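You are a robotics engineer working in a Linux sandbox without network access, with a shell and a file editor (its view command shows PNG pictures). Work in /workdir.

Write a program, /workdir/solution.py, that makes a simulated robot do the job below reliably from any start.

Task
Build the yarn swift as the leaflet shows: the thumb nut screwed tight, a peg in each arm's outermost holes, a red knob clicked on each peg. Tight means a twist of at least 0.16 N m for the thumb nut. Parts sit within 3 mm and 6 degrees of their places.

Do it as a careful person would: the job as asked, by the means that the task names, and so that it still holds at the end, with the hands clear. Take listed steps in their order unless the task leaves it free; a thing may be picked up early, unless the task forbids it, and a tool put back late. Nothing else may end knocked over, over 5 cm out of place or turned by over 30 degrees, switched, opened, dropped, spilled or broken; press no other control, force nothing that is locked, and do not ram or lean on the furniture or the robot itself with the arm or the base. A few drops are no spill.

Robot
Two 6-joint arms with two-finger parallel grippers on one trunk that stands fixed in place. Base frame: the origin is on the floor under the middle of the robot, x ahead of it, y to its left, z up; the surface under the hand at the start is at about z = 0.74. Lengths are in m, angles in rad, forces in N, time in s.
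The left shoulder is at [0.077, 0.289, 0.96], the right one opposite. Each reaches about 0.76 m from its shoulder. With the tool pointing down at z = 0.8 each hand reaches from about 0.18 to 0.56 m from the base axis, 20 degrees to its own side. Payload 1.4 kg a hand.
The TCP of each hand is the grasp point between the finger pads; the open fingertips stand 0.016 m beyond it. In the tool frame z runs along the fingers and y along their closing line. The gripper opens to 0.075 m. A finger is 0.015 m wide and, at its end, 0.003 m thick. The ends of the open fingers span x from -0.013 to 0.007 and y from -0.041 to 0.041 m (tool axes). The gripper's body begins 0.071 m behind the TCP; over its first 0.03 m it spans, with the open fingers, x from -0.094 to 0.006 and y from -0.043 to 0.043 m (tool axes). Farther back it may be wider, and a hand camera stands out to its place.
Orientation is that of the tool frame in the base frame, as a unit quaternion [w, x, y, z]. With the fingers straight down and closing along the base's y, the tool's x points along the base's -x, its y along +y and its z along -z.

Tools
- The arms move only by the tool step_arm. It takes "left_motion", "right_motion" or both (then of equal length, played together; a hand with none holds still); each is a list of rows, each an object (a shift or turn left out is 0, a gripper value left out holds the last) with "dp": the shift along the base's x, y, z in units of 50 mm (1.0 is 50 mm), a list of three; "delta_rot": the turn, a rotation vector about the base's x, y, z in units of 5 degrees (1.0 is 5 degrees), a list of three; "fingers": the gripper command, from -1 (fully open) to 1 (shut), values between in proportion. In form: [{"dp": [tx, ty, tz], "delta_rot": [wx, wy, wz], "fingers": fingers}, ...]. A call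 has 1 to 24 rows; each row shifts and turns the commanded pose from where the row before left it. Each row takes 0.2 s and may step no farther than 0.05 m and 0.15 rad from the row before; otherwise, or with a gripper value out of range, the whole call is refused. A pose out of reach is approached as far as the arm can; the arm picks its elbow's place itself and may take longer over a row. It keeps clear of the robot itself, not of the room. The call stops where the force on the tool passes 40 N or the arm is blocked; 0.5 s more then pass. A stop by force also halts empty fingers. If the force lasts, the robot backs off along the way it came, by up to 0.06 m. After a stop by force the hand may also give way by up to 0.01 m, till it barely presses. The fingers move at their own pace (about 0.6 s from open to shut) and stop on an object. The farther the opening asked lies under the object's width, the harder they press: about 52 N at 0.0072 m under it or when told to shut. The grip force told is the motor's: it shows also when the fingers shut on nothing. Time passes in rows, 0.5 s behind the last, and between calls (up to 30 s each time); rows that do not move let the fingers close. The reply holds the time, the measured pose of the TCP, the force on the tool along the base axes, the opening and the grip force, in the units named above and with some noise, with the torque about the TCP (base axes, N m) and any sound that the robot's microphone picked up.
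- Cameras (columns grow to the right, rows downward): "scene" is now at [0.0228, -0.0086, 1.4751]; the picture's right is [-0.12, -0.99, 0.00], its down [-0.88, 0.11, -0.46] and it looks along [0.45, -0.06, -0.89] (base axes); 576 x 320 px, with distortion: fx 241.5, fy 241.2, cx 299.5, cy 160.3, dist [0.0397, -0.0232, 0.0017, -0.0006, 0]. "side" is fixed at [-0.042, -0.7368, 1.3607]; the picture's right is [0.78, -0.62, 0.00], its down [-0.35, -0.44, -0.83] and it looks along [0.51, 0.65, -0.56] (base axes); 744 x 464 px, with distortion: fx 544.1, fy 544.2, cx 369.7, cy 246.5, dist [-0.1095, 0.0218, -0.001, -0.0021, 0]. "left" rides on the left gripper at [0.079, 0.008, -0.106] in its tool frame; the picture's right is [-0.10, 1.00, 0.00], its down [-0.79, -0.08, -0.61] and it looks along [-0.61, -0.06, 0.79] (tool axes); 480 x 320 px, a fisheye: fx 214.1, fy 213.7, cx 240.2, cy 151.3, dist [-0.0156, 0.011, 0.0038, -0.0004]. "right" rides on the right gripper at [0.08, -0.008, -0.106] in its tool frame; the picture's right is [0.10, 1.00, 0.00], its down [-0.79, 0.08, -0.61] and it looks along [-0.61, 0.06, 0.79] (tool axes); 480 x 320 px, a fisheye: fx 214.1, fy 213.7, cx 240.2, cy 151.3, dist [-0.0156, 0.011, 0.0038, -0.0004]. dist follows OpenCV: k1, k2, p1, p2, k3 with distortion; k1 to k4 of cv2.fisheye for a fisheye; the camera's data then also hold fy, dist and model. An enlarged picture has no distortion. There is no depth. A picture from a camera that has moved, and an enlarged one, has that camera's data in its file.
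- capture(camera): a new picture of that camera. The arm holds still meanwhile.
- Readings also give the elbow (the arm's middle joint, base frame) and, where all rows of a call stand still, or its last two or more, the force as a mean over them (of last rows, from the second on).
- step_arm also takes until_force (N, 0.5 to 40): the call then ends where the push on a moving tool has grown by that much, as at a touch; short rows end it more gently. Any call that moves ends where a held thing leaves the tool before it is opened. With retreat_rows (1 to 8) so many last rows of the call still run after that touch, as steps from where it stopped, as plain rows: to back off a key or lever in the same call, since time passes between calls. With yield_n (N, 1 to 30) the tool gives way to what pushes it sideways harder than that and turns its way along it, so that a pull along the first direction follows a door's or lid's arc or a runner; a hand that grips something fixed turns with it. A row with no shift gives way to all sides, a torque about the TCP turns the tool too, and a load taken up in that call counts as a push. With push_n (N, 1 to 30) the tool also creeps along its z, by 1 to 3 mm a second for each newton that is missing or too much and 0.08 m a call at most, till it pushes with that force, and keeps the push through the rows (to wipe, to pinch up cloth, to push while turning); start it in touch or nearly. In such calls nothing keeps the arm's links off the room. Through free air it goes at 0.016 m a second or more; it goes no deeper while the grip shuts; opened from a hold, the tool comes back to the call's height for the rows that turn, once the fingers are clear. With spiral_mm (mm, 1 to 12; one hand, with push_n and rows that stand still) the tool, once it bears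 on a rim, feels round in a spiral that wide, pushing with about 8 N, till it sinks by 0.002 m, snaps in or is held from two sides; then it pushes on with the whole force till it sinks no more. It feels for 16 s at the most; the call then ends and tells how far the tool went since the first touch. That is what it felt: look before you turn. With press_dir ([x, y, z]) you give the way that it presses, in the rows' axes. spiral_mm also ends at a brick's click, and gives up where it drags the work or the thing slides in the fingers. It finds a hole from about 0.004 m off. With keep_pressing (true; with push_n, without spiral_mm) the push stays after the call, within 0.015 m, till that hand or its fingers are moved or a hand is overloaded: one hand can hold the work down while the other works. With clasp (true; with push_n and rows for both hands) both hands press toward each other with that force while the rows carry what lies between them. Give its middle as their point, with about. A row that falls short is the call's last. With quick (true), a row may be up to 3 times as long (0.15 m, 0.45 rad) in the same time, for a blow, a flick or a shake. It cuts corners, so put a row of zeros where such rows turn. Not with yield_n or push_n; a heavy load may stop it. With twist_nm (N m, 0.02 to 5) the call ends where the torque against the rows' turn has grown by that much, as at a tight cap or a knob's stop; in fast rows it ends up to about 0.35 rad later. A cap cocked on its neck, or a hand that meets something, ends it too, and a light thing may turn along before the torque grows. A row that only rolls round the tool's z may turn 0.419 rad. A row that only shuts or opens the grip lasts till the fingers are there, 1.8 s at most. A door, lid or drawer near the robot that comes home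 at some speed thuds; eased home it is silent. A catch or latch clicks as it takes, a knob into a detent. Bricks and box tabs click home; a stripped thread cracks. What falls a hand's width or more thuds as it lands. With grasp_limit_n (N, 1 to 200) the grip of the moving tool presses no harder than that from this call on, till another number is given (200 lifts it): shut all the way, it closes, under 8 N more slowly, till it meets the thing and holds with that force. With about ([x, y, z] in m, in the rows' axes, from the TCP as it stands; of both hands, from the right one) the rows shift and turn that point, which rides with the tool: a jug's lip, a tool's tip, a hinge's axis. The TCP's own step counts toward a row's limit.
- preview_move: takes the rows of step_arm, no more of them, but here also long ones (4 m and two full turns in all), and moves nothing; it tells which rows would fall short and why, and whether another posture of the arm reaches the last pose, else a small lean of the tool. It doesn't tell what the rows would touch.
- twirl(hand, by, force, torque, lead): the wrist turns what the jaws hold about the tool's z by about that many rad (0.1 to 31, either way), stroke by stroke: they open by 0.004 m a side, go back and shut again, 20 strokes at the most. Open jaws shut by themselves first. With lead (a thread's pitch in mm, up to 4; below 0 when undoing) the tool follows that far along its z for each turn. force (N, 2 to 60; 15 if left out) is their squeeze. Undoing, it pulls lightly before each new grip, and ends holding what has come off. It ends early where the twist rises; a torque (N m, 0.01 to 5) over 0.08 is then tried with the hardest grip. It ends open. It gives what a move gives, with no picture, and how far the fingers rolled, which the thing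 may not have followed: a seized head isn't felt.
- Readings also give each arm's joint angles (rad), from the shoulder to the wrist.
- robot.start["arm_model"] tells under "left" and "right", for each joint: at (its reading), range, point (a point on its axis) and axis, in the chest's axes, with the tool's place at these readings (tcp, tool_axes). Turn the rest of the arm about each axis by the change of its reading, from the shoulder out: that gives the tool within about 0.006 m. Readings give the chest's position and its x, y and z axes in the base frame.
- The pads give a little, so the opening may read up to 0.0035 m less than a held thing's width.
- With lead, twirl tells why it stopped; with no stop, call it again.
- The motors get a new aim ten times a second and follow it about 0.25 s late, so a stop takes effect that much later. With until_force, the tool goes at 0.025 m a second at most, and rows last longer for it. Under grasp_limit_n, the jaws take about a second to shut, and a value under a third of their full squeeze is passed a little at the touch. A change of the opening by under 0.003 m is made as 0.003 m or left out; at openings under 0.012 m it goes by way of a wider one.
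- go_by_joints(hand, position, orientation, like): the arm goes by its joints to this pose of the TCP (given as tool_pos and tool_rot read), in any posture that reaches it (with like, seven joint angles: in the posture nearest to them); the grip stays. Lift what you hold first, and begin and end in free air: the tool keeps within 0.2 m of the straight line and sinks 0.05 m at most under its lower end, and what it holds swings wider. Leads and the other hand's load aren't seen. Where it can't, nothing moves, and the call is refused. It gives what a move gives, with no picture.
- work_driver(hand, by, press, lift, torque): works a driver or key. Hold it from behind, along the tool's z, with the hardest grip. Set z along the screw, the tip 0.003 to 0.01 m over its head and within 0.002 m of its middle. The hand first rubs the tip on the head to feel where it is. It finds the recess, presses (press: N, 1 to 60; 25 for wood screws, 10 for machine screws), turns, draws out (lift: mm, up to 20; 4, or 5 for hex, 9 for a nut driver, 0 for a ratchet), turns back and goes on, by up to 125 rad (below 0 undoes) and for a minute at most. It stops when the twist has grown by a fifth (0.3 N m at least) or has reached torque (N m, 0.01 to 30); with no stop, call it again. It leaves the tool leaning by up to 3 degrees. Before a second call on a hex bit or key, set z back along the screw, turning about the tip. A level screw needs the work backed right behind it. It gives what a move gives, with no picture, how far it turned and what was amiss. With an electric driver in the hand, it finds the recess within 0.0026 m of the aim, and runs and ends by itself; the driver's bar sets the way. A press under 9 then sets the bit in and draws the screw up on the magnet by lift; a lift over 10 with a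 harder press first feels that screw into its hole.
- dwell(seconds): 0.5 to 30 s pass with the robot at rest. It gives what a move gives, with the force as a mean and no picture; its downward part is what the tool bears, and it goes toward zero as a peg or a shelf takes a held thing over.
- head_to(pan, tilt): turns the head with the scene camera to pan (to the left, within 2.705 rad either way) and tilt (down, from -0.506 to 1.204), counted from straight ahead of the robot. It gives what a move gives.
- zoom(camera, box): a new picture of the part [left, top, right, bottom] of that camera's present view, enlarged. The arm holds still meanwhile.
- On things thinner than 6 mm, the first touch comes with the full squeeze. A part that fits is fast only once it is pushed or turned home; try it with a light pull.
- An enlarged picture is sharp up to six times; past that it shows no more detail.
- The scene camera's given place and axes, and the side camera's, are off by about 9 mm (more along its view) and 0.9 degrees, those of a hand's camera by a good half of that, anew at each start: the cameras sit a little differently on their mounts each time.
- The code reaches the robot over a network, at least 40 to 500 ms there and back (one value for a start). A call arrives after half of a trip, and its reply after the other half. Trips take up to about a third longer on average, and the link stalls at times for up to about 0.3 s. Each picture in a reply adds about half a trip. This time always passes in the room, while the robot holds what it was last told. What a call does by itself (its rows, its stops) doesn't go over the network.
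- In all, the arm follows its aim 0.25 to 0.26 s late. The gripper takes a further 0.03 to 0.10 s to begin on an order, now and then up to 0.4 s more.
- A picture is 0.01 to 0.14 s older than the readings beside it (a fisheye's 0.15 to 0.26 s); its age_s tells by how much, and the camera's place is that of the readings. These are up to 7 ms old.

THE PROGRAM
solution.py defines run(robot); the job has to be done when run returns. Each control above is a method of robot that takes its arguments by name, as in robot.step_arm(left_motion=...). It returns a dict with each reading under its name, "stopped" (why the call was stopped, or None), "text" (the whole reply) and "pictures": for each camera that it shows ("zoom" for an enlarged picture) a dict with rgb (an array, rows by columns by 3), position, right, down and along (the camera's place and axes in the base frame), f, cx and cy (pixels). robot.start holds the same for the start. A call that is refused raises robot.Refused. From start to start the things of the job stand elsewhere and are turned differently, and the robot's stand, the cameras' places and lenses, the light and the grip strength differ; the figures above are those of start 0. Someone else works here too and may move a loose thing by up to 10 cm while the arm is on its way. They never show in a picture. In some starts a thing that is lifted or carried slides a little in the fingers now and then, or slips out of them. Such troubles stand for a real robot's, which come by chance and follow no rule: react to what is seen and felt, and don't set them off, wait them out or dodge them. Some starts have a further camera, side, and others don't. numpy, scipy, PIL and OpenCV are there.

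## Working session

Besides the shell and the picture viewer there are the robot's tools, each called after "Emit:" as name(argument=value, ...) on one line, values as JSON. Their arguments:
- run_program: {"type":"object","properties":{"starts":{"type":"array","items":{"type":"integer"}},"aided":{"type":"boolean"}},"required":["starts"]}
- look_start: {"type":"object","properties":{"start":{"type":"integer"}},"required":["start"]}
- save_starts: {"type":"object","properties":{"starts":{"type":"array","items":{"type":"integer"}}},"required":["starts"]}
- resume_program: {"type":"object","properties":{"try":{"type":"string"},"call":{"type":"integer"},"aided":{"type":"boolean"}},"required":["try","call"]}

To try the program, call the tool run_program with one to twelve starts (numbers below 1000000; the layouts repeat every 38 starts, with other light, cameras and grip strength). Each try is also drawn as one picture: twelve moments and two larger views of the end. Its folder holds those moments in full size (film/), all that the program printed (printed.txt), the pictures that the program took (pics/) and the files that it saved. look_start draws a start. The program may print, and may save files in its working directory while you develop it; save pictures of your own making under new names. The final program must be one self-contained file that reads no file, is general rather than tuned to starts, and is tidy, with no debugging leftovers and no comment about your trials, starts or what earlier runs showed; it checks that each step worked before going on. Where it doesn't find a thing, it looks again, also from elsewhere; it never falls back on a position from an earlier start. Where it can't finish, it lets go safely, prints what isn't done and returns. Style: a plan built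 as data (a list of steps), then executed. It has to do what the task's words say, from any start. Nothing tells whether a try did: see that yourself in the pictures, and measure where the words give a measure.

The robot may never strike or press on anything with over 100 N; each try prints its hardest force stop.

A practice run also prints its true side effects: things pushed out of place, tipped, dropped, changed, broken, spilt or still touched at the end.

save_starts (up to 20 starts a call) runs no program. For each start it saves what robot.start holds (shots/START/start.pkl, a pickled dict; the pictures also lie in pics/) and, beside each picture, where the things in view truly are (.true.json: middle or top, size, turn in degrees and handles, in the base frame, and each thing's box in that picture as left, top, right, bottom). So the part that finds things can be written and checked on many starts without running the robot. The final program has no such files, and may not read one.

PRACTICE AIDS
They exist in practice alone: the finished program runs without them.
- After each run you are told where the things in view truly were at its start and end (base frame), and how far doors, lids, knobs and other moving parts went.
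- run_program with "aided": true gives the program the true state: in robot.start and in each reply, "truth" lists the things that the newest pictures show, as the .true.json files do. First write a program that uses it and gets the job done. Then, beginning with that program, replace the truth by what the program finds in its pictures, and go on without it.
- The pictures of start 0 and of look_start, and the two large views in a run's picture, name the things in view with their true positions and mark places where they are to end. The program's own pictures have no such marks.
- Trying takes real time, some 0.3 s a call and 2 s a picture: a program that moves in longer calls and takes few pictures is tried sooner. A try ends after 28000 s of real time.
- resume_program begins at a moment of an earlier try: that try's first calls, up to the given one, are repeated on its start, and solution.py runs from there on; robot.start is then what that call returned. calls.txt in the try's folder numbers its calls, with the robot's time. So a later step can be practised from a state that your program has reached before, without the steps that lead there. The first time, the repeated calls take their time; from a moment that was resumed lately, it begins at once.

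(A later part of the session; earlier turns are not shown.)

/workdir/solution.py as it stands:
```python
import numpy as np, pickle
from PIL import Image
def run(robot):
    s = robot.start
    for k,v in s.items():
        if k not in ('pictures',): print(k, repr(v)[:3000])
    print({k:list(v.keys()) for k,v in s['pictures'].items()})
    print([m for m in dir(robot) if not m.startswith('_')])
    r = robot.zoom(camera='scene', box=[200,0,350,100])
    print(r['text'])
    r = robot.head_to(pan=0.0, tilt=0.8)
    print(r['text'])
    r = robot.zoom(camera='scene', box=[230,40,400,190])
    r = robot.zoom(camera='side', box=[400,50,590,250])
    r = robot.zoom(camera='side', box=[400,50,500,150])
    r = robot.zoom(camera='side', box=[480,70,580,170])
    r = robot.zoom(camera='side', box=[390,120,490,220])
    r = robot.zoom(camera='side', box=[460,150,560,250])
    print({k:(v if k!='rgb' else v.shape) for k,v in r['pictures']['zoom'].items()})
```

View /workdir/tmp/m.png

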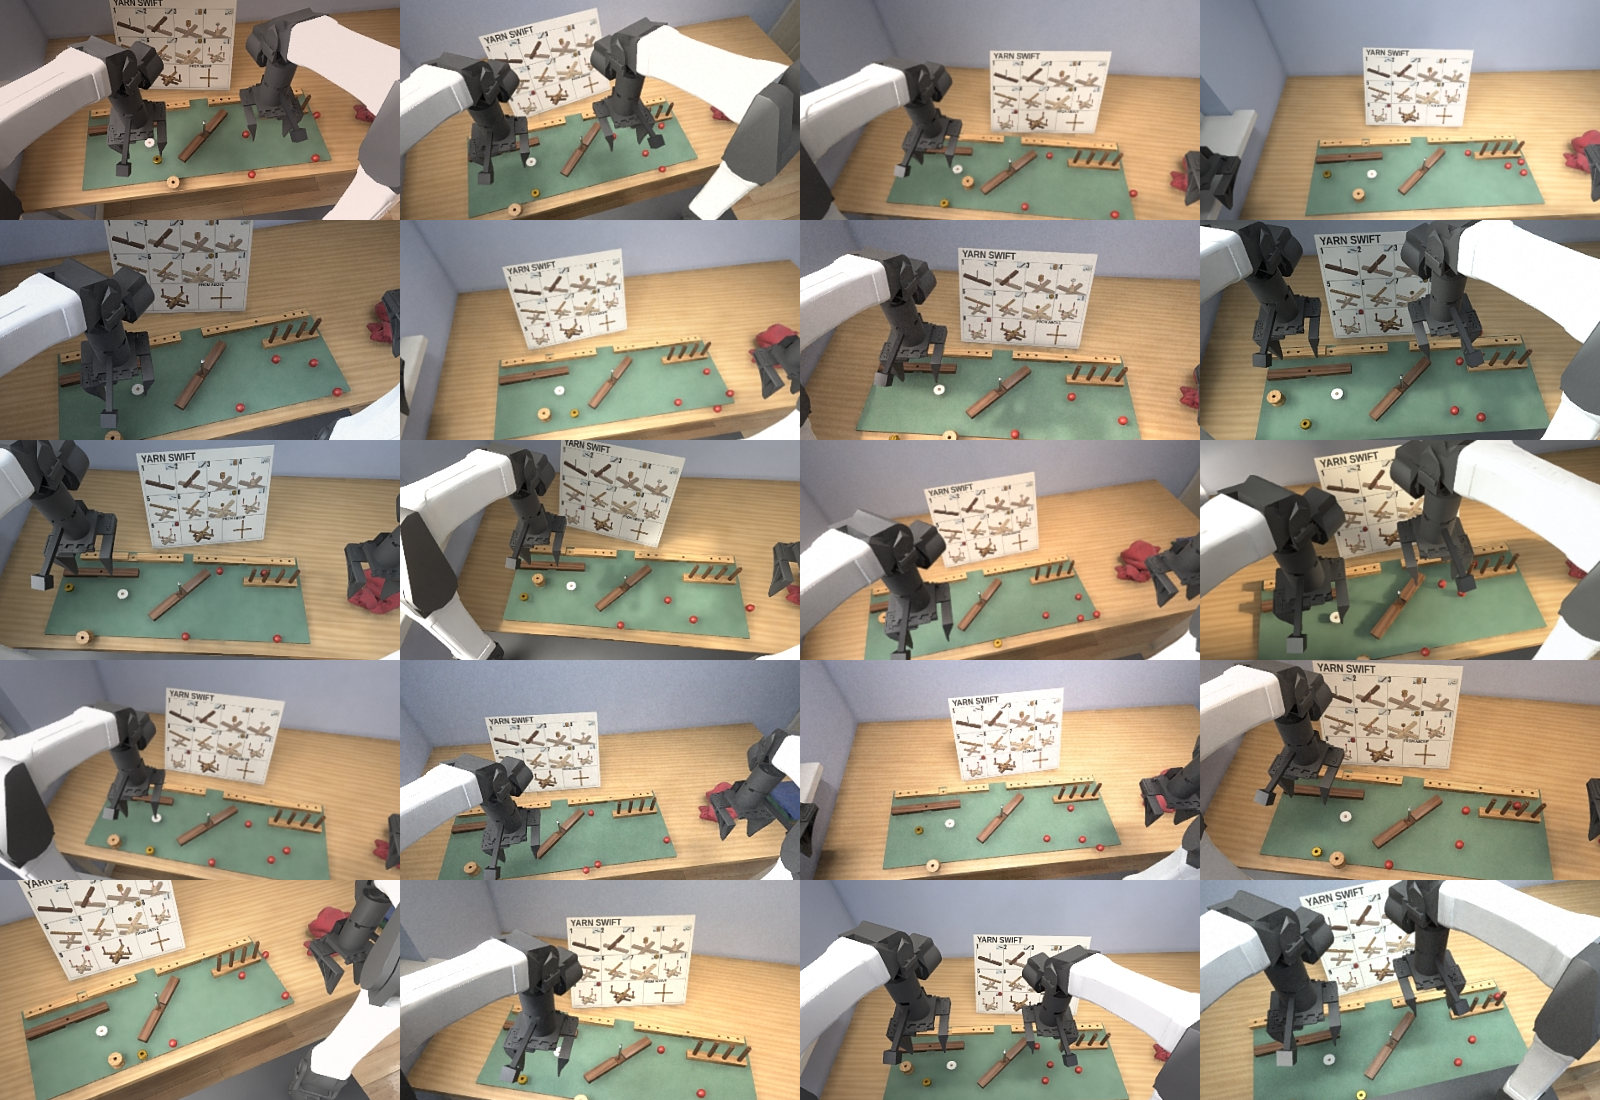

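```bash
cd /workdir; cat > lib0.py <<'EOF'
import json,glob,pickle,numpy as np
for s in range(20):
    d=pickle.load(open(f'shots/{s}/start.pkl','rb'))
    th={}
    for f in glob.glob(f'shots/{s}/pics/*.true.json'):
        for t in json.load(open(f))['things']:
            if 'centre' in t: th[(t['name'],tuple(t['centre']))]=t
            else: print(t)
    w=[t for t in th.values() if t['name']=='thrust washer']
    f=[t for t in th.values() if t['name']=='swift foot']
    o=np.array(f[0]['centre']) if f else np.array(w[0]['centre'])+[0.01,-0.19,0]
    o[2]=0
    print('==',s,'side' in d['pictures'],'foot',o[:2], f[0].get('yaw') if f else None, np.round(d['left_tool_pos'],2),np.round(d['right_tool_pos'],2))
    out=[]
    for k in sorted(th):
        t=th[k]
        if t['name'] in ('swift foot','swift project board'): continue
        c=np.round((np.array(t['centre'])-o)*1000).astype(int).tolist()
        if t['name']=='swift peg' and c[0]==55: continue
        if t['name']=='swift arm' and c[0]==140 and abs(c[1])==215: continue
        if t['name']=='thrust washer' and c[:2]==[-10,190]: continue
        if t['name']=='cross foot' and c[:2]==[70,275] and t.get('yaw')==-88: continue
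        out.append(f"{t['name'].split()[-1]}{c}{'T%d'%t['tilt'] if t.get('tilt') else ''}{'Y%s'%t.get('yaw') if t['name'] in('cross foot','swift arm') else ''}")
    print('    ',' '.join(out).replace(', ',','))
EOF
python3 lib0.py
```

```text
== 0 True foot [ 0.485 -0.08 ] -45.0 [0.32 0.1  0.97] [ 0.33 -0.22  0.97]
     knob[-168,-135,750] knob[-141,-353,759] knob[-18,-146,759] knob[31,-421,754]T28 spacer[-168,120,762]T15 nut[-80,167,758]
== 1 True foot [ 0.435 -0.08 ] -45.0 [0.31 0.12 0.97] [ 0.29 -0.17  0.99]
     knob[-160,-260,755]T30 knob[-83,-223,759] knob[17,-330,759] knob[20,-129,759] spacer[-169,260,762]T15 nut[-131,192,758]
== 2 True foot [0.435 0.02 ] -45.0 [0.32 0.22 0.97] [ 0.27 -0.45  0.96]
     knob[-129,-59,759] knob[-128,-345,759] knob[-42,-424,750] knob[82,-144,759] spacer[-65,140,766] nut[-144,207,758]
== 3 True foot [ 0.485 -0.13 ] None [0.29 0.42 0.96] [ 0.23 -0.5   1.03]
     knob[-29,-375,759] knob[3,-327,759] knob[19,-383,759] knob[71,-188,759] spacer[-98,233,766] nut[-2,352,758]
== 4 True foot [ 0.385 -0.13 ] -45.0 [0.27 0.06 0.97] [ 0.21 -0.51  1.02]
     knob[-147,-363,759] knob[-129,-78,759] knob[-42,-337,759] knob[-4,-231,759] spacer[-140,267,766] nut[-72,270,758]
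== 5 True foot [ 0.435 -0.13 ] None [0.29 0.41 1.  ] [ 0.22 -0.51  0.97]
     knob[-163,-340,750] knob[-121,-211,759] knob[-117,-403,759] knob[-17,-360,759] jumper[48,-669,767] spacer[-97,244,766] nut[-105,147,758]
== 6 True foot [0.435 0.02 ] -45.0 [0.34 0.2  0.97] [ 0.28 -0.44  0.96]
     knob[-147,-390,759] knob[-139,-51,759] knob[-77,-365,759] knob[-7,-223,759] spacer[-162,129,763]T21 nut[-172,288,754]T90
== 7 True foot [ 0.335 -0.03 ] -45.0 [0.34 0.2  0.97] [ 0.31 -0.12  0.99]
     knob[-106,-218,759] knob[-82,-147,759] knob[78,-188,759] knob[190,-273,750] spacer[-15,361,766] nut[-96,272,758]
== 8 True foot [0.385 0.07 ] -45.0 [0.31 0.25 1.02] [ 0.3  -0.39  0.96]
     knob[-145,-24,759] knob[-141,-306,759] knob[94,-285,759] knob[95,-130,759] jumper[48,-669,767] arm[138,179,758]Y91.0 spacer[-159,276,764]T24 nut[7,368,758]
== 9 True foot [ 0.385 -0.03 ] -45.0 [0.34 0.2  0.97] [ 0.28 -0.43  0.96]
     knob[-142,6,759] knob[-103,-234,759] knob[-42,-430,750] knob[-38,-153,759] spacer[1,309,766] nut[-66,350,758]
== 10 True foot [ 0.485 -0.03 ] -45.0 [0.25 0.1  1.02] [ 0.24 -0.49  1.  ]
     knob[-141,-336,759] knob[-139,-398,759] knob[-103,-220,759] knob[-55,-365,759] spacer[4,339,766] nut[-168,-28,749]
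== 11 True foot [ 0.385 -0.08 ] -45.0 [0.25 0.1  1.  ] [ 0.3  -0.14  1.02]
     knob[-160,-42,755]T31 knob[2,-197,759] knob[44,-145,759] knob[98,-269,759] spacer[-159,130,764]T24 nut[-145,288,758]
== 12 True foot [0.435 0.07 ] -45.0 [0.32 0.24 0.97] [ 0.29 -0.41  0.96]
     knob[-137,-36,759] knob[-91,-226,759] knob[-48,-275,759] knob[30,-141,759] spacer[-130,300,766] nut[-137,174,758]
== 13 True foot [0.485 0.07 ] -45.0 [0.3  0.15 0.97] [ 0.29 -0.43  0.97]
     knob[-162,-80,754]T27 knob[-147,-123,759] knob[-85,-390,759] knob[76,-125,759] spacer[-110,295,766] nut[-19,264,758]
== 14 True foot [ 0.435 -0.08 ] None [0.27 0.45 0.96] [ 0.26 -0.48  0.97]
     knob[-159,-327,755]T34 knob[-122,-273,759] knob[-105,-149,759] knob[11,-268,759] jumper[48,-669,767] spacer[-163,242,762]T19 nut[-27,297,758]
== 15 True foot [0.385 0.02 ] -45.0 [0.31 0.24 0.97] [ 0.3  -0.4   0.96]
     knob[-142,41,759] knob[-58,-153,759] knob[57,-171,759] knob[94,-328,759] spacer[-149,181,766] nut[-131,246,758]
== 16 True foot [ 0.485 -0.08 ] None [0.29 0.42 0.96] [ 0.23 -0.5   0.97]
     knob[-133,6,759] knob[-120,-390,759] knob[10,-299,759] knob[60,-420,755]T31 jumper[48,-669,767] spacer[-125,174,766] nut[-134,101,758]
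== 17 True foot [0.485 0.02 ] -45.0 [0.29 0.17 0.99] [ 0.28 -0.44  1.  ]
     knob[-160,-266,755]T29 knob[-142,-370,759] knob[-74,-249,759] knob[59,-130,759] spacer[-163,87,763]T19 nut[-123,271,758]
== 18 True foot [ 0.385 -0.03 ] -45.0 [0.29 0.16 1.03] [ 0.31 -0.14  0.97]
     knob[-78,-138,759] knob[-42,-262,759] knob[-18,-165,759] knob[60,-127,759] spacer[-17,343,766] nut[-71,269,758]
== 19 True foot [ 0.335 -0.08 ] -45.0 [0.26 0.08 1.01] [ 0.29 -0.16  1.  ]
     knob[-161,-324,754]T28 knob[-103,-182,759] knob[-42,-249,759] knob[92,-388,759] arm[162,235,758]Y-91.0 spacer[-131,297,766] nut[-137,116,758]
```

```bash
cd /workdir
cat > base.py <<'EOF'
import numpy as np, pickle, cv2
from scipy.spatial.transform import Rotation as Rot
np.set_printoptions(precision=4, suppress=True, linewidth=200)
def q2R(q): return Rot.from_quat([q[1],q[2],q[3],q[0]]).as_matrix()
def R2q(R):
    x,y,z,w=Rot.from_matrix(R).as_quat(); return [w,x,y,z]
DOWN=np.diag([-1.,1,-1])
def Rz(a): return Rot.from_euler('z',a,degrees=True).as_matrix()
def Ry(a): return Rot.from_euler('y',a,degrees=True).as_matrix()
def Rx(a): return Rot.from_euler('x',a,degrees=True).as_matrix()
class X:
    def __init__(s,robot):
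        s.r=robot; s.last=robot.start; s.log=[]
    def pose(s,h): return np.array(s.last[h+'_tool_pos']), q2R(s.last[h+'_tool_rot'])
    def call(s,name,**k):
        r=getattr(s.r,name)(**k); s.last={**s.last,**r}; s.log.append((name,k,r)); return r
    def rows(s,dp,w,step=0.04,astep=0.12,f=None,n=None):
        n=n or int(max(1,np.ceil(np.linalg.norm(dp)/step),np.ceil(np.linalg.norm(w)/astep)))
        row={'dp':(np.array(dp)/n/0.05).tolist(),'delta_rot':(np.degrees(w)/n/5).tolist()}
        if f is not None: row['fingers']=f
        return [dict(row) for _ in range(n)]
    def rel(s,h,dp,w=(0,0,0),f=None,step=0.04,n=None,**k):
        rows=s.rows(dp,w,step=step,f=f,n=n)
        for i in range(0,len(rows),24):
            r=s.call('step_arm',**{h+'_motion':rows[i:i+24]},**k)
        return r
    def go(s,h,p,R=None,f=None,it=1,**k):
        for i in range(it):
            p0,R0=s.pose(h)
            w=Rot.from_matrix(R@R0.T).as_rotvec() if R is not None else np.zeros(3)
            r=s.rel(h,np.array(p)-p0,w,f=f,**k)
            p1,R1=s.pose(h)
            print(h,'go',np.array(p),'err mm',np.round((p1-p)*1000,1),'deg',np.round(np.degrees(Rot.from_matrix(R1@R.T).as_rotvec()),2) if R is not None else '', 'F',r[h+'_force'],r['stopped'],list(r['pictures']),r['time_s'])
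        return r
    def save(s): pickle.dump((s.r.start,s.log),open('log.pkl','wb'))
EOF
cat base.py > solution.py; cat >> solution.py <<'EOF'
def run(robot):
    x=X(robot)
    x.go('right',[0.25,-0.5,1.0],DOWN,it=2)
    r=x.go('left',[0.25,0.42,1.0],DOWN,it=2)
    print(r['text'])
    x.call('head_to',pan=-0.1,tilt=0.9)
    x.call('capture',camera='scene')
    for b in ([240,40,400,130],[240,90,400,180],[140,150,300,240],[240,150,400,240],[340,150,500,240]):
        x.call('zoom',camera='scene',box=b)
    x.go('left',[0.47,0.14,0.86],DOWN,it=3)
    x.call('capture',camera='left')
    x.call('zoom',camera='left',box=[160,20,320,127])
    for i in range(4):
        p0,_=x.pose('left'); x.rel('left',[0,0,0]); print('zero',(x.pose('left')[0]-p0)*1000)
    for d in ([1,0,0],[1,0,0],[1,0,0],[1,0,0],[-1,0,0],[-1,0,0],[-1,0,0],[-1,0,0],[-1,0,0],[-1,0,0],[0,1,0],[0,1,0],[0,1,0],[0,1,0],[0,-1,0],[0,-1,0],[0,-1,0],[0,-1,0],[0,-1,0],[0,0,1],[0,0,1],[0,0,1],[0,0,1],[0,0,1],[0,0,1],[0,0,-1],[0,0,-1],[0,0,-1],[0,0,-1],[0,0,-1],[0,0,-1]):
        p0,R0=x.pose('left'); r=x.rel('left',np.array(d)*0.002); p1,R1=x.pose('left'); print(d,(p1-p0)*1000,np.degrees(Rot.from_matrix(R1@R0.T).as_rotvec()),r['left_force'])
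    x.go('left',[0.47,-0.05,0.92],DOWN,it=2)
    x.call('capture',camera='left')
    x.call('zoom',camera='left',box=[160,20,320,127])
    x.save()
EOF
```

```text
(no output)
```

Emit:
run_program(starts=[0], aided=true)

```text
start 0: the program ran to its end; ended at 44 s after 55 calls; force stops 0; side effects: none; picture: runs/003_start0/film.png
truly, at the start (base frame, m): cross foot middle [0.555, 0.195, 0.758], turned -88.0 degrees; swift spacer middle [0.317, 0.04, 0.762], turned -148.0 degrees; thrust washer middle [0.475, 0.11, 0.76], turned -90.0 degrees; swift arm middle [0.625, 0.135, 0.758], turned -90.0 degrees; swift arm middle [0.625, -0.295, 0.758], turned -90.0 degrees; swift peg middle [0.54, -0.313, 0.796], turned -90.0 degrees; swift peg middle [0.54, -0.358, 0.796], turned -90.0 degrees; swift peg middle [0.54, -0.403, 0.796], turned -90.0 degrees; swift peg middle [0.54, -0.448, 0.796], turned -90.0 degrees; thumb nut middle [0.405, 0.087, 0.758], turned 165.0 degrees; peg knob middle [0.516, -0.501, 0.754], turned -147.0 degrees; peg knob middle [0.467, -0.226, 0.759], turned 30.0 degrees; peg knob middle [0.344, -0.433, 0.759], turned -117.0 degrees; peg knob middle [0.317, -0.215, 0.75], turned 20.0 degrees; swift foot middle [0.485, -0.08, 0.794], turned -45.0 degrees; swift project board middle [0.495, -0.08, 0.753], turned -90.0 degrees
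truly, at the end (base frame, m): cross foot middle [0.555, 0.195, 0.758], turned -88.0 degrees; swift spacer middle [0.317, 0.04, 0.762], turned -148.0 degrees; thrust washer middle [0.475, 0.11, 0.76], turned -90.0 degrees; swift arm middle [0.625, 0.135, 0.758], turned -90.0 degrees; swift arm middle [0.625, -0.295, 0.758], turned -90.0 degrees; swift peg middle [0.54, -0.313, 0.796], turned -90.0 degrees; swift peg middle [0.54, -0.358, 0.796], turned -90.0 degrees; swift peg middle [0.54, -0.403, 0.796], turned -90.0 degrees; swift peg middle [0.54, -0.448, 0.796], turned -90.0 degrees; thumb nut middle [0.405, 0.087, 0.758], turned 165.0 degrees; peg knob middle [0.516, -0.501, 0.754], turned -147.0 degrees; peg knob middle [0.467, -0.226, 0.759], turned 30.0 degrees; peg knob middle [0.344, -0.433, 0.759], turned -117.0 degrees; peg knob middle [0.317, -0.215, 0.75], turned 20.0 degrees; swift foot middle [0.485, -0.08, 0.794], turned -45.0 degrees; swift project board middle [0.495, -0.08, 0.753], turned -90.0 degrees
one [] 11.8
left go [0.47 0.14 0.86] err mm [-1.3  0.8  1.8] deg [0.   0.46 0.69] F [-5.9, 2.8, 0.6] None [] 12.7
zero [0.1 0.1 0. ]
zero [0. 0. 0.]
zero [0.1 0.  0. ]
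zero [ 0.  -0.1 -0.1]
[1, 0, 0] [ 0.2  0.2 -1.1] [ 0.1146  0.0007 -0.0005] [-9.6, 2.5, -1.1]
[1, 0, 0] [ 4.7 -1.5  1.1] [-0.226  -0.4598  0.115 ] [-10.3, 4.5, -1.2]
[1, 0, 0] [ 1.3 -0.6 -0.8] [ 0.113   0.23   -0.0002] [-10.1, 3.9, -1.6]
[1, 0, 0] [ 2.7 -0.1  0.7] [ 0.0008 -0.1146 -0.    ] [-10.1, 3.5, -1.8]
[-1, 0, 0] [-0.5 -0.2  0.4] [-0.0008  0.1146  0.    ] [-5.1, 2.0, 0.0]
[-1, 0, 0] [-0.3 -0.2  0. ] [ 0.0008 -0.1146 -0.    ] [0.8, -0.4, 1.0]
[-1, 0, 0] [-4.6  1.4 -4. ] [ 0.3372  0.9191 -0.1149] [2.4, -1.6, 1.5]
[-1, 0, 0] [-1.1  0.4 -0.6] [ 0.1139  0.1153 -0.0007] [5.7, -1.7, 1.2]
[-1, 0, 0] [-3.1  1.1 -2.5] [0.225  0.6888 0.0005] [5.6, -2.1, 1.2]
[-1, 0, 0] [-4.8  1.6 -4.3] [ 0.4519  1.0335 -0.0011] [7.6, -2.1, 0.6]
[0, 1, 0] [-0.2  0.  -1.4] [0. 0. 0.] [8.2, -2.3, -0.1]
[0, 1, 0] [-1.1  0.8 -1.9] [-0.1123  0.1127  0.1185] [8.6, -2.8, 1.3]
[0, 1, 0] [-1.   1.9 -2.1] [ 0.2278  0.3484 -0.0021] [9.2, -3.1, 0.2]
[0, 1, 0] [-0.4  0.5 -0.9] [ 0.0033 -0.0013  0.1146] [9.8, -2.4, -0.2]
[0, -1, 0] [ 0.  -0.4  0. ] [-0.0033  0.0013 -0.1146] [7.5, -1.6, -0.7]
[0, -1, 0] [-0.2 -0.8  0.4] [-0.0008  0.1146  0.0013] [3.7, -0.8, -0.6]
[0, -1, 0] [-0.2 -0.8 -0.1] [0. 0. 0.] [3.4, -0.3, -0.9]
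[0, -1, 0] [-0.1 -0.4  0.1] [ 0.0008 -0.1146 -0.0013] [1.0, 0.1, -1.8]
[0, -1, 0] [-0.6 -2.2  0.2] [0. 0. 0.] [-0.7, 1.3, -1.8]
[0, 0, 1] [-0.2 -0.1  0.2] [-0.0008  0.1146  0.0013] [-1.4, 0.5, -2.0]
[0, 0, 1] [ 0.  -0.1  0.2] [0. 0. 0.] [-0.7, 1.3, -2.2]
[0, 0, 1] [0.  0.4 0.4] [0. 0. 0.] [-1.8, 2.0, -2.6]
[0, 0, 1] [ 2.8 -1.3  4.2] [-0.2254 -0.692  -0.0015] [-2.6, 0.8, -1.6]
[0, 0, 1] [-1.2  0.4  0.5] [0.1121 0.3443 0.0003] [-2.2, 0.5, -2.8]
[0, 0, 1] [-0.1  0.   1.7] [-0.0008  0.1145  0.0011] [-1.4, 0.6, -1.7]
[0, 0, -1] [0.1 0.  0.5] [ 0.0008 -0.1145 -0.0011] [0.0, 0.1, -2.1]
[0, 0, -1] [ 0.2 -0.2  0. ] [0. 0. 0.] [0.0, 0.6, -2.1]
[0, 0, -1] [0.2 0.  0. ] [ 0.0008 -0.1145 -0.0011] [0.3, 0.4, -1.6]
[0, 0, -1] [ 0.  -0.1  0. ] [0. 0. 0.] [4.3, -1.2, -0.2]
[0, 0, -1] [ 0.3 -0.1 -0.3] [ 0.0008 -0.1145 -0.0011] [6.9, -1.7, 0.3]
[0, 0, -1] [ 1.  -0.5 -0.3] [-0.1129 -0.2298  0.0006] [4.7, -0.6, -0.2]
left go [ 0.47 -0.05  0.92] err mm [  0.6 120.4 -33.6] deg [-0.34 -1.26 -0.11] F [-0.7, 0.6, 0.2] None [] 42.8
left go [ 0.47 -0.05  0.92] err mm [  1.8 118.  -31.1] deg [-0.57 -1.72  0.11] F [1.0, -0.1, 1.6] None [] 43.6
```

```bash
cd /workdir; head -42 runs/003_start0/printed.txt; ls runs/003_start0/pics | grep png; python3 -c "
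import pickle
s,l=pickle.load(open('runs/003_start0/log.pkl','rb'))
for n,k,r in l[-5:-2]: print(n,k, r['text'][:400])
print(s['arm_model'])
"
```

```text
right go [ 0.25 -0.5   1.  ] err mm [ 0.9  3.2 -3.1] deg [-0.46 -0.34 -1.95] F [-3.1, 2.7, -4.3] None [] 2.2
right go [ 0.25 -0.5   1.  ] err mm [-1.3  1.   0.9] deg [-0.23  0.23  1.15] F [-4.1, 4.4, -2.8] None [] 3.0
left go [0.25 0.42 1.  ] err mm [-1.4 -1.1 -2.4] deg [ 0.92 -0.11  1.6 ] F [-4.3, -3.0, -3.4] None [] 5.5
left go [0.25 0.42 1.  ] err mm [0.6 0.1 0.1] deg [ 0.11  0.34 -0.57] F [-3.3, -2.4, -2.7] None [] 6.3
time_s: 6.3
left_tool_pos: [0.2506, 0.4201, 1.0001]
left_tool_rot: [-0.003, 0.005, 1.0, 0.001]
left_force: [-3.3, -2.4, -2.7]
left_torque: [0.11, -0.02, 0.04]
left_opening: 0.0751
left_gripper_force: 0.0
left_joint angles: [-0.469, -0.028, 0.0, 1.775, 1.398, 1.576, -0.48]
left_elbow: [0.0711, 0.306, 1.2241]
right_tool_pos: [0.2491, -0.4997, 1.0014]
right_tool_rot: [-0.002, -0.014, 1.0, -0.001]
right_force: [-3.0, 3.9, -3.5]
right_torque: [-0.05, -0.04, -0.07]
right_opening: 0.0751
right_gripper_force: 0.1
right_joint angles: [-0.703, 0.133, 0.0, 1.599, 1.412, 1.574, -0.733]
right_elbow: [0.1019, -0.3359, 1.2221]
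left joints allow a turn about the tool's z of: [1.571, -2.793]
chest position: [0.0001, 0.0002, 0.9599]
chest axes: [[1.0, 0.0, 0.0], [0.0, 1.0, 0.0], [0.0, 0.0, 1.0]]
head pan, tilt: [-0.126, 1.096]
left go [0.47 0.14 0.86] err mm [1.7 1.2 4.2] deg [-1.49 -1.72 -2.18] F [-7.3, 2.3, -0.9] None [] 11.1
left go [0.47 0.14 0.86] err mm [ 0.  -1.   2.2] deg [-0.69  0.23  0.46] F [-9.5, 3.3, -1.3] None [] 11.8
left go [0.47 0.14 0.86] err mm [-1.3  0.8  1.8] deg [0.   0.46 0.69] F [-5.9, 2.8, 0.6] None [] 12.7
zero [0.1 0.1 0. ]
zero [0. 0. 0.]
zero [0.1 0.  0. ]
zero [ 0.  -0.1 -0.1]
[1, 0, 0] [ 0.2  0.2 -1.1] [ 0.1146  0.0007 -0.0005] [-9.6, 2.5, -1.1]
[1, 0, 0] [ 4.7 -1.5  1.1] [-0.226  -0.4598  0.115 ] [-10.3, 4.5, -1.2]
[1, 0, 0] [ 1.3 -0.6 -0.8] [ 0.113   0.23   -0.0002] [-10.1, 3.9, -1.6]
[1, 0, 0] [ 2.7 -0.1  0.7] [ 0.0008 -0.1146 -0.    ] [-10.1, 3.5, -1.8]
[-1, 0, 0] [-0.5 -0.2  0.4] [-0.0008  0.1146  0.    ] [-5.1, 2.0, 0.0]
[-1, 0, 0] [-0.3 -0.2  0. ] [ 0.0008 -0.1146 -0.    ] [0.8, -0.4, 1.0]
[-1, 0, 0] [-4.6  1.4 -4. ] [ 0.3372  0.9191 -0.1149] [2.4, -1.6, 1.5]
[-1, 0, 0] [-1.1  0.4 -0.6] [ 0.1139  0.1153 -0.0007] [5.7, -1.7, 1.2]
[-1, 0, 0] [-3.1  1.1 -2.5] [0.225  0.6888 0.0005] [5.6, -2.1, 1.2]
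[-1, 0, 0] [-4.8  1.6 -4.3] [ 0.4519  1.0335 -0.0011] [7.6, -2.1, 0.6]
000_left.png
000_right.png
000_scene.png
000_side.png
007_scene.png
008_zoom.png
009_zoom.png
010_zoom.png
011_zoom.png
012_zoom.png
017_left.png
018_zoom.png
061_left.png
062_zoom.png
step_arm {'left_motion': [{'dp': [0.0, 0.0, -0.04], 'delta_rot': [0.0, 0.0, 0.0]}]} time_s: 41.5
left_tool_pos: [0.4627, 0.1399, 0.852]
left_tool_rot: [-0.023, -0.007, 1.0, 0.009]
left_force: [4.7, -0.6, -0.2]
left_torque: [0.0, 0.08, -0.07]
left_opening: 0.0751
left_gripper_force: 0.1
left_joint angles: [0.344, 0.953, 0.0, 0.951, 1.288, 1.573, 0.356]
left_elbow: [0.2808, 0.221, 1.113]
right_tool_pos: [0.2497, -0.5016, 1.0027]
right_tool_rot: [0.0, -0.013, 1.0, -0.003]
right_forc
step_arm {'left_motion': [{'dp': [0.02433333333333324, -0.633, 0.22666666666666685], 'delta_rot': [-0.03436991910860099, -0.08783423772198032, -0.026732159306689658]}, {'dp': [0.02433333333333324, -0.633, 0.22666666666666685], 'delta_rot': [-0.03436991910860099, -0.08783423772198032, -0.026732159306689658]}, {'dp': [0.02433333333333324, -0.633, 0.22666666666666685], 'delta_rot': [-0.03436991910860099, -0.08783423772198032, -0.026732159306689658]}, {'dp': [0.02433333333333324, -0.633, 0.22666666666666685], 'delta_rot': [-0.03436991910860099, -0.08783423772198032, -0.026732159306689658]}, {'dp': [0.02433333333333324, -0.633, 0.22666666666666685], 'delta_rot': [-0.03436991910860099, -0.08783423772198032, -0.026732159306689658]}, {'dp': [0.02433333333333324, -0.633, 0.22666666666666685], 'delta_rot': [-0.03436991910860099, -0.08783423772198032, -0.026732159306689658]}]} time_s: 42.8
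left_tool_pos: [0.4706, 0.0704, 0.8864]
left_tool_rot: [0.011, 0.001, 1.0, -0.003]
left_force: [-0.7, 0.6, 0.2]
left_torque: [-0.02, -0.02, -0.06]
left_opening: 0.0751
left_gripper_force: 0.0
left_joint angles: [0.469, 1.121, 0.0, 0.48, 1.52, 1.576, 0.468]
left_elbow: [0.2902, 0.183, 1.0748]
left hand out of reach, approached as far as the arm can: row 3 (row 3: joint 4 at its end (1 
step_arm {'left_motion': [{'dp': [-0.0030000000000002247, -0.602, 0.16800000000000037], 'delta_rot': [0.017187983338202727, 0.06302260557341001, 0.005729327779400911]}, {'dp': [-0.0030000000000002247, -0.602, 0.16800000000000037], 'delta_rot': [0.017187983338202727, 0.06302260557341001, 0.005729327779400911]}, {'dp': [-0.0030000000000002247, -0.602, 0.16800000000000037], 'delta_rot': [0.017187983338202727, 0.06302260557341001, 0.005729327779400911]}, {'dp': [-0.0030000000000002247, -0.602, 0.16800000000000037], 'delta_rot': [0.017187983338202727, 0.06302260557341001, 0.005729327779400911]}]} time_s: 43.6
left_tool_pos: [0.4718, 0.068, 0.8889]
left_tool_rot: [0.015, -0.001, 1.0, -0.005]
left_force: [1.0, -0.1, 1.6]
left_torque: [-0.03, -0.05, -0.05]
left_opening: 0.0751
left_gripper_force: 0.0
left_joint angles: [0.473, 1.129, 0.0, 0.454, 1.529, 1.576, 0.475]
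left_elbow: [0.2898, 0.182, 1.0731]
left hand out of reach, approached as far as the arm can: row 1 (row 1: joint 4 at its end (
{'left': {'at': [0.59376, 0.35483, 0.0, 1.45054, 1.32924, 1.58109, 0.57683], 'range': [[-2.58309, 3.01942], [-1.53589, 2.05949], [0.0, 0.0], [0.03491, 3.05433], [-1.53589, 1.53589], [0.03491, 3.10669], [-2.05949, 2.05949]], 'point': [[0.06, 0.3, -0.0409], [0.0766, 0.2888, 0.0], [0.0766, 0.2888, 0.0], [0.1526, 0.2375, 0.2476], [0.3616, 0.0963, 0.249], [0.3948, 0.074, 0.1752], [0.3625, 0.0962, 0.1397]], 'axis': [[0.0, 0.0, -1.0], [0.5595, 0.8288, 0.0], [0.0, 0.0, 0.0], [0.5595, 0.8288, 0.0], [0.5595, 0.8288, 0.0], [0.8288, -0.5595, 0.007], [-0.0115, -0.0046, 0.9999]], 'slides': [False, False, False, False, False, False, False], 'tcp': [0.32, 0.0976, 0.0082], 'tool_axes': [[-0.9998, 0.017, -0.0115], [0.0169, 0.9998, 0.0048], [0.0115, 0.0046, -0.9999]]}, 'right': {'at': [0.25656, 0.20001, 0.0, 1.65492, 1.28648, 1.55648, 0.25115], 'range': [[-2.58309, 3.01942], [-1.53589, 2.05949], [0.0, 0.0], [0.03491, 3.05433], [-1.53589, 1.53589], [0.03491, 3.10669], [-2.05949, 2.05949]], 'point': [[0.06, -0.3, -0.0409], [0.0793, -0.2949, 0.0], [0.0793, -0.2949, 0.0], [0.1301, -0.2816, 0.2587], [0.3738, -0.2176, 0.2477], [0.412, -0.2076, 0.1737], [0.3737, -0.2172, 0.1384]], 'axis': [[0.0, 0.0, 1.0], [-0.2538, 0.9673, 0.0], [0.0, 0.0, 0.0], [-0.2538, 0.9673, 0.0], [-0.2538, 0.9673, 0.0], [-0.9673, -0.2538, -0.0003], [-0.0033, 0.0139, -0.9999]], 'slides': [False, False, False, False, False, False, False], 'tcp': [0.3293, -0.2156, 0.0075], 'tool_axes': [[-1.0, -0.0055, 0.0033], [-0.0054, 0.9999, 0.0139], [-0.0033, 0.0139, -0.9999]]}}
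```

View /workdir/runs/003_start0/film.png

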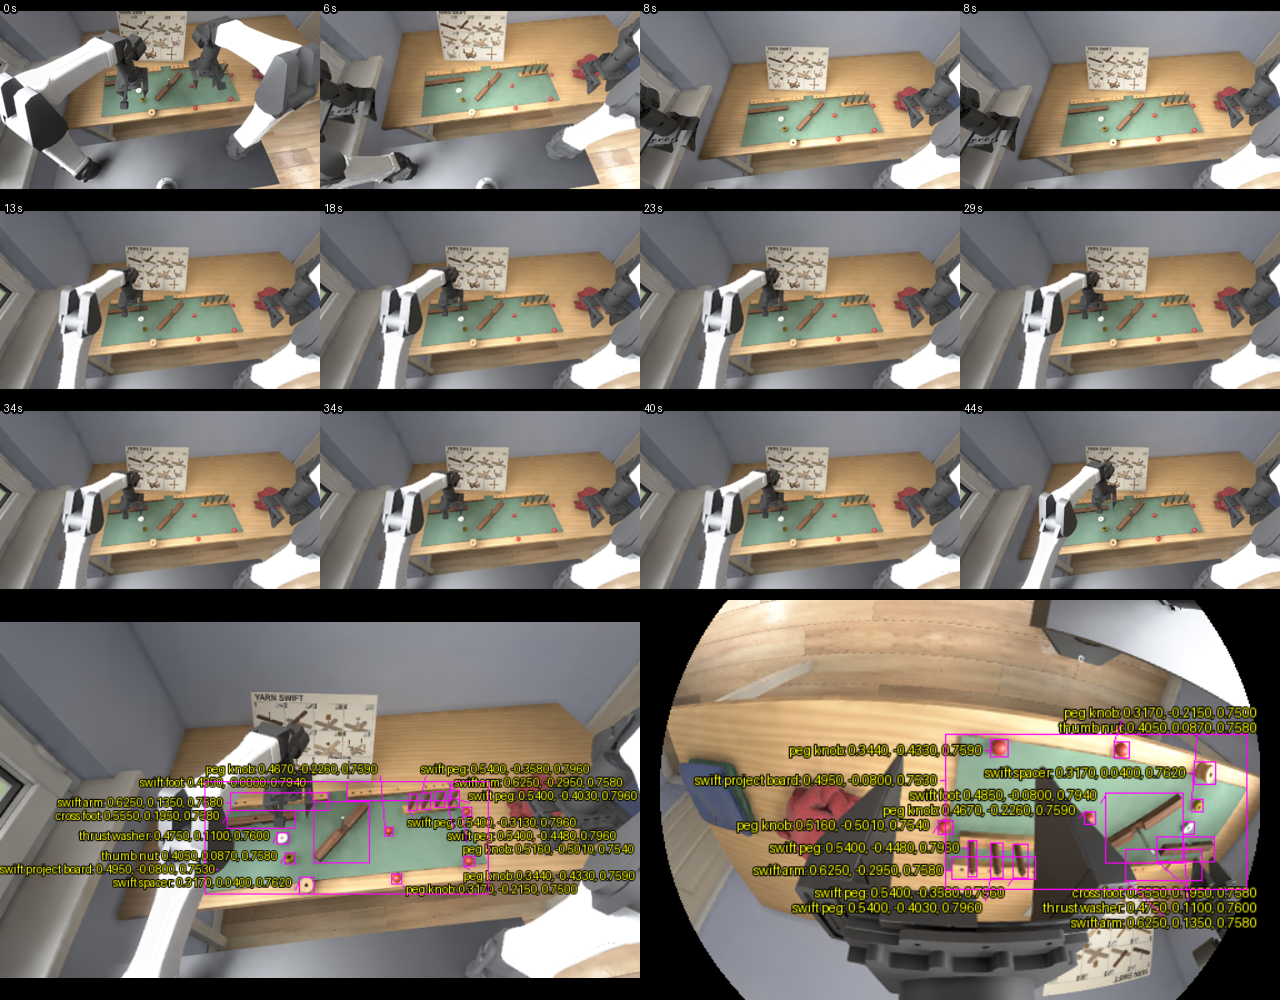

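```bash
cd /workdir; cat > mont.py <<'EOF'
import sys,numpy as np
from PIL import Image
def mont(files,cols,out='tmp/m.png',scale=1):
    ims=[Image.open(f).convert('RGB') if isinstance(f,str) else Image.fromarray(f) for f in files]
    if scale!=1: ims=[i.resize((int(i.width*scale),int(i.height*scale)),Image.LANCZOS) for i in ims]
    w=max(i.width for i in ims);h=max(i.height for i in ims)
    M=Image.new('RGB',(w*cols,h*((len(ims)+cols-1)//cols)))
    for k,i in enumerate(ims): M.paste(i,(k%cols*w,k//cols*h))
    M.save(out)
if __name__=='__main__':
    d=sys.argv[1]; import glob
    mont([glob.glob(f'{d}/pics/{int(n):03d}_*.png')[0] for n in sys.argv[4:]],int(sys.argv[2]),scale=float(sys.argv[3]))
EOF
python3 mont.py runs/003_start0 2 1.4 8 9 10 11 12 17
```

```text
(no output)
```

View /workdir/tmp/m.png

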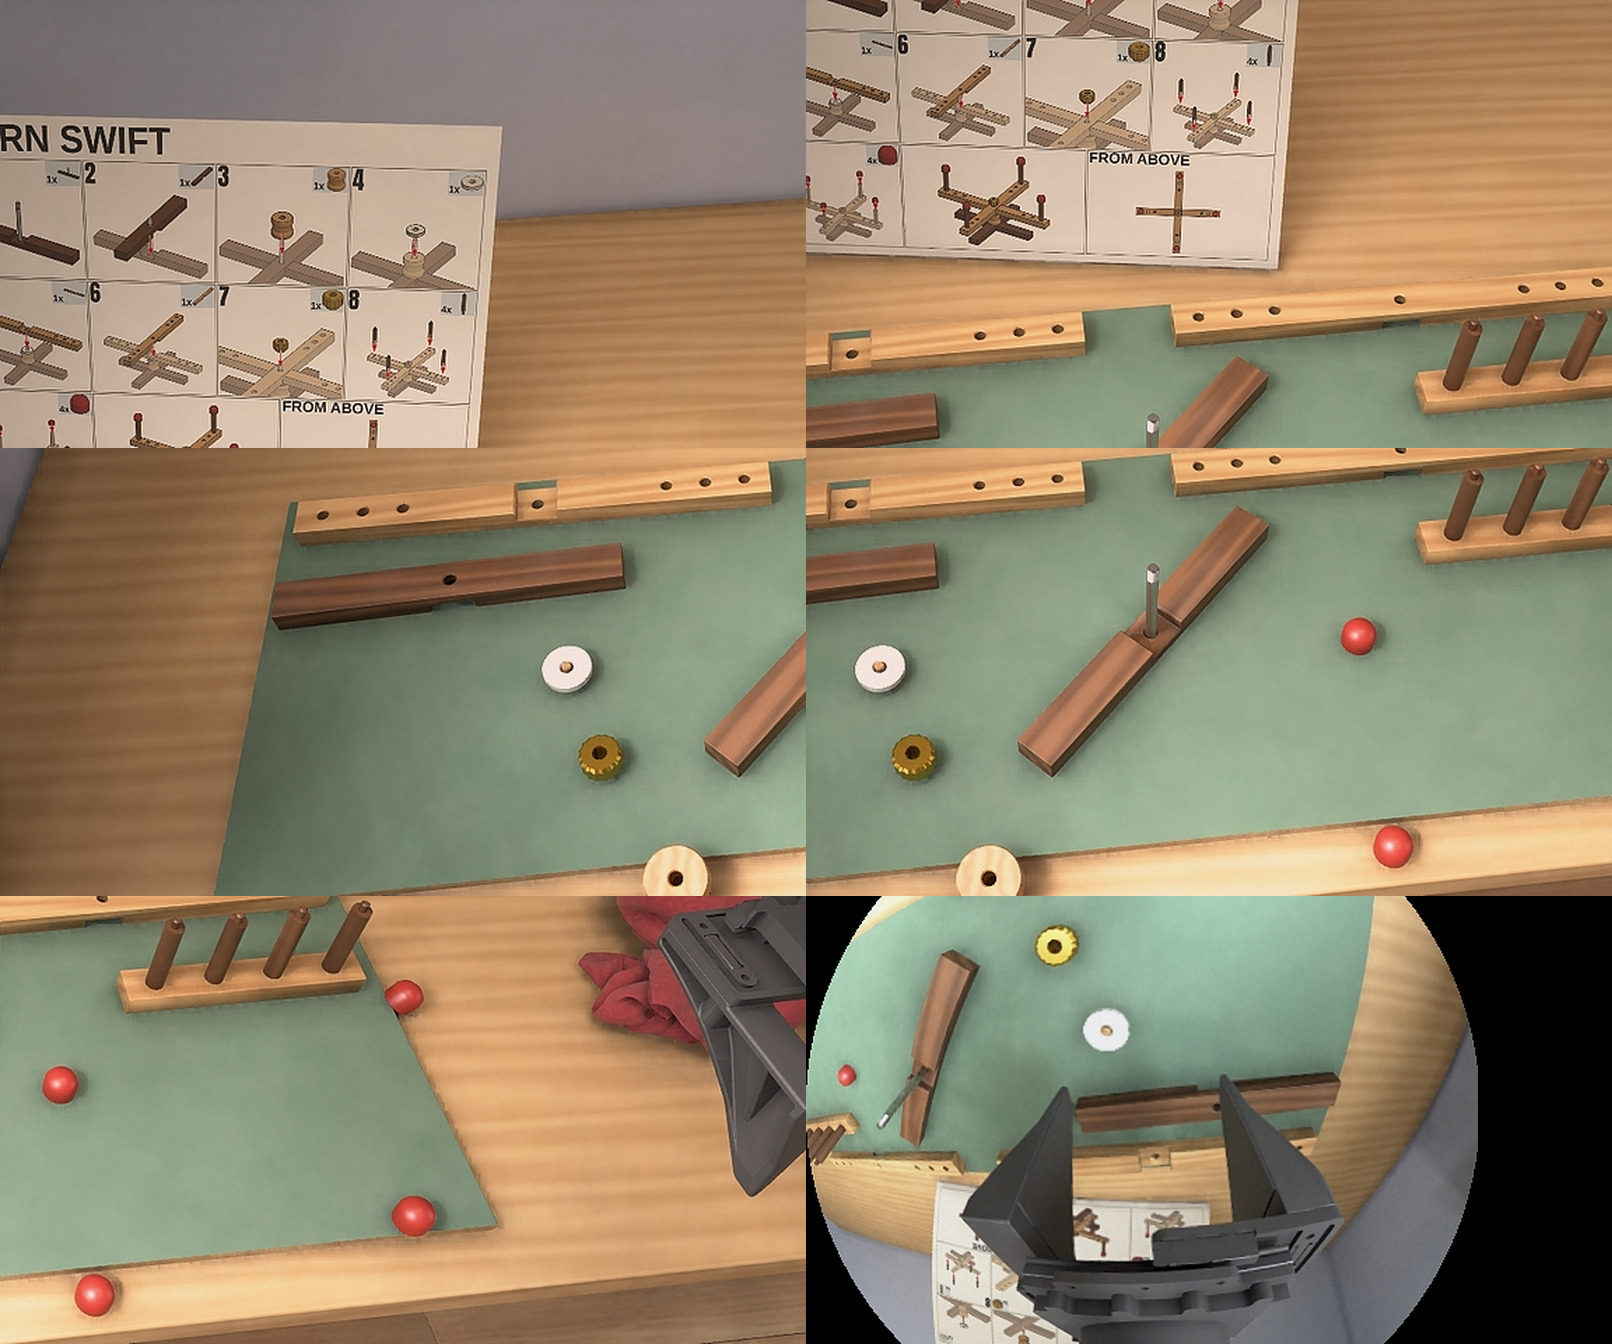

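```bash
cd /workdir; cat > kin.py <<'EOF'
import numpy as np, pickle
from scipy.spatial.transform import Rotation as Rot
from base import *
def rod(a,t):
    K=np.array([[0,-a[2],a[1]],[a[2],0,-a[0]],[-a[1],a[0],0]]); return np.eye(3)+np.sin(t)*K+(1-np.cos(t))*K@K
class Kin:
    def __init__(s,m,chest):
        k=[0,1,3,4,5,6]
        s.at=np.array(m['at'])[k]; s.rng=np.array(m['range'])[k]; s.pt=np.array(m['point'])[k]+chest
        s.ax=np.array(m['axis'])[k]; s.ax/=np.linalg.norm(s.ax,axis=1)[:,None]
        s.tcp=np.array(m['tcp'])+chest; s.R=Rot.from_matrix(np.array(m['tool_axes']).T).as_matrix()
    def fk(s,q,full=False):
        R=np.eye(3);t=np.zeros(3);A=[];P=[]
        for i in range(6):
            A.append(R@s.ax[i]);P.append(R@s.pt[i]+t)
            Q=rod(s.ax[i],q[i]-s.at[i]); t=R@(s.pt[i]-Q@s.pt[i])+t; R=R@Q
        p=R@s.tcp+t; A=np.array(A);P=np.array(P)
        J=np.vstack([np.cross(A,p-P).T,A.T])
        return (p,R@s.R,J,P) if full else (p,R@s.R,J)
    def ik(s,p,R,q=None):
        q=s.at.copy() if q is None else q.copy()
        for i in range(60):
            p0,R0,J=s.fk(q); e=np.r_[p-p0,Rot.from_matrix(R@R0.T).as_rotvec()]
            if np.abs(e).max()<1e-4: break
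            d=J.T@np.linalg.solve(J@J.T+1e-4*np.eye(6),e); d*=min(1,0.4/np.abs(d).max())
            q=q+d; q[2]=max(q[2],0.03)
        ok=np.abs(e).max()<1e-3
        return q,(np.minimum(q-s.rng[:,0],s.rng[:,1]-q) if ok else -np.ones(6))
if __name__=='__main__':
    st,l=pickle.load(open('runs/003_start0/log.pkl','rb'))
    K=Kin(st['arm_model']['left'],np.array(st['chest position']))
    for n,k,r in l[::9]:
        if 'left_tool_pos' in r:
            p,R,J=K.fk(np.array(r['left_joint angles'])[[0,1,3,4,5,6]]); print((p-r['left_tool_pos'])*1000)
    # max radial reach from J1 axis vs z, tilt (tool yaw radial)
    for tilt in (0,10,20,30,45,60):
        out=[]
        for z in (0.76,0.8,0.83,0.86,0.89,0.92,0.95,1.0):
            ok=[]
            q=None
            for r in np.arange(0.05,0.8,0.01):
                q,m=K.ik(np.array([0.06+r,0.3,z]),Ry(-tilt)@DOWN,None)
                if m.min()>0.04: ok.append(r)
            out.append('%.2f:%.2f-%.2f'%(z,min(ok),max(ok)))
        print(tilt,*out)
EOF
python3 kin.py
```

```text
[0.595  0.2865 0.2326]
[ 0.2009 -0.2637 -0.0878]
[ 0.553  -0.1758  0.3344]
[-0.1888  0.3909 -0.4338]
[ 0.1385  0.741  -0.7657]
0 0.76:0.07-0.49 0.80:0.05-0.48 0.83:0.05-0.47 0.86:0.05-0.46 0.89:0.05-0.45 0.92:0.05-0.43 0.95:0.05-0.40 1.00:0.12-0.33
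10 0.76:0.11-0.53 0.80:0.07-0.52 0.83:0.05-0.52 0.86:0.05-0.51 0.89:0.05-0.50 0.92:0.05-0.49 0.95:0.05-0.47 1.00:0.09-0.42
20 0.76:0.15-0.57 0.80:0.12-0.57 0.83:0.05-0.56 0.86:0.05-0.55 0.89:0.05-0.54 0.92:0.05-0.53 0.95:0.05-0.52 1.00:0.07-0.49
30 0.76:0.20-0.61 0.80:0.17-0.61 0.83:0.08-0.60 0.86:0.07-0.60 0.89:0.05-0.59 0.92:0.05-0.58 0.95:0.05-0.57 1.00:0.06-0.54
45 0.76:0.26-0.67 0.80:0.25-0.67 0.83:0.23-0.67 0.86:0.14-0.66 0.89:0.13-0.65 0.92:0.11-0.65 0.95:0.09-0.63 1.00:0.05-0.61
60 0.76:0.33-0.72 0.80:0.31-0.72 0.83:0.30-0.72 0.86:0.29-0.72 0.89:0.25-0.71 0.92:0.18-0.70 0.95:0.16-0.70 1.00:0.12-0.68
```

```bash
cd /workdir
cat base.py > solution.py; cat >> solution.py <<'EOF'
def run(robot):
    x=X(robot)
    rng=np.random.default_rng(0)
    x.rel('right',[0,-0.3,0])
    x.rel('left',[0.05,0.0,-0.06])
    for i in range(60):
        s=rng.choice([0.002,0.005,0.02])
        d=rng.normal(size=3)*s; w=rng.normal(size=3)*s*3
        x.rel('left',d,w); 
        if i%2: x.rel('left',-d*0.3,-w*0.3); x.rel('left',-d*0.7,-w*0.7)
        else: x.rel('left',-d,-w)
    x.save()
EOF
```

```text
(no output)
```

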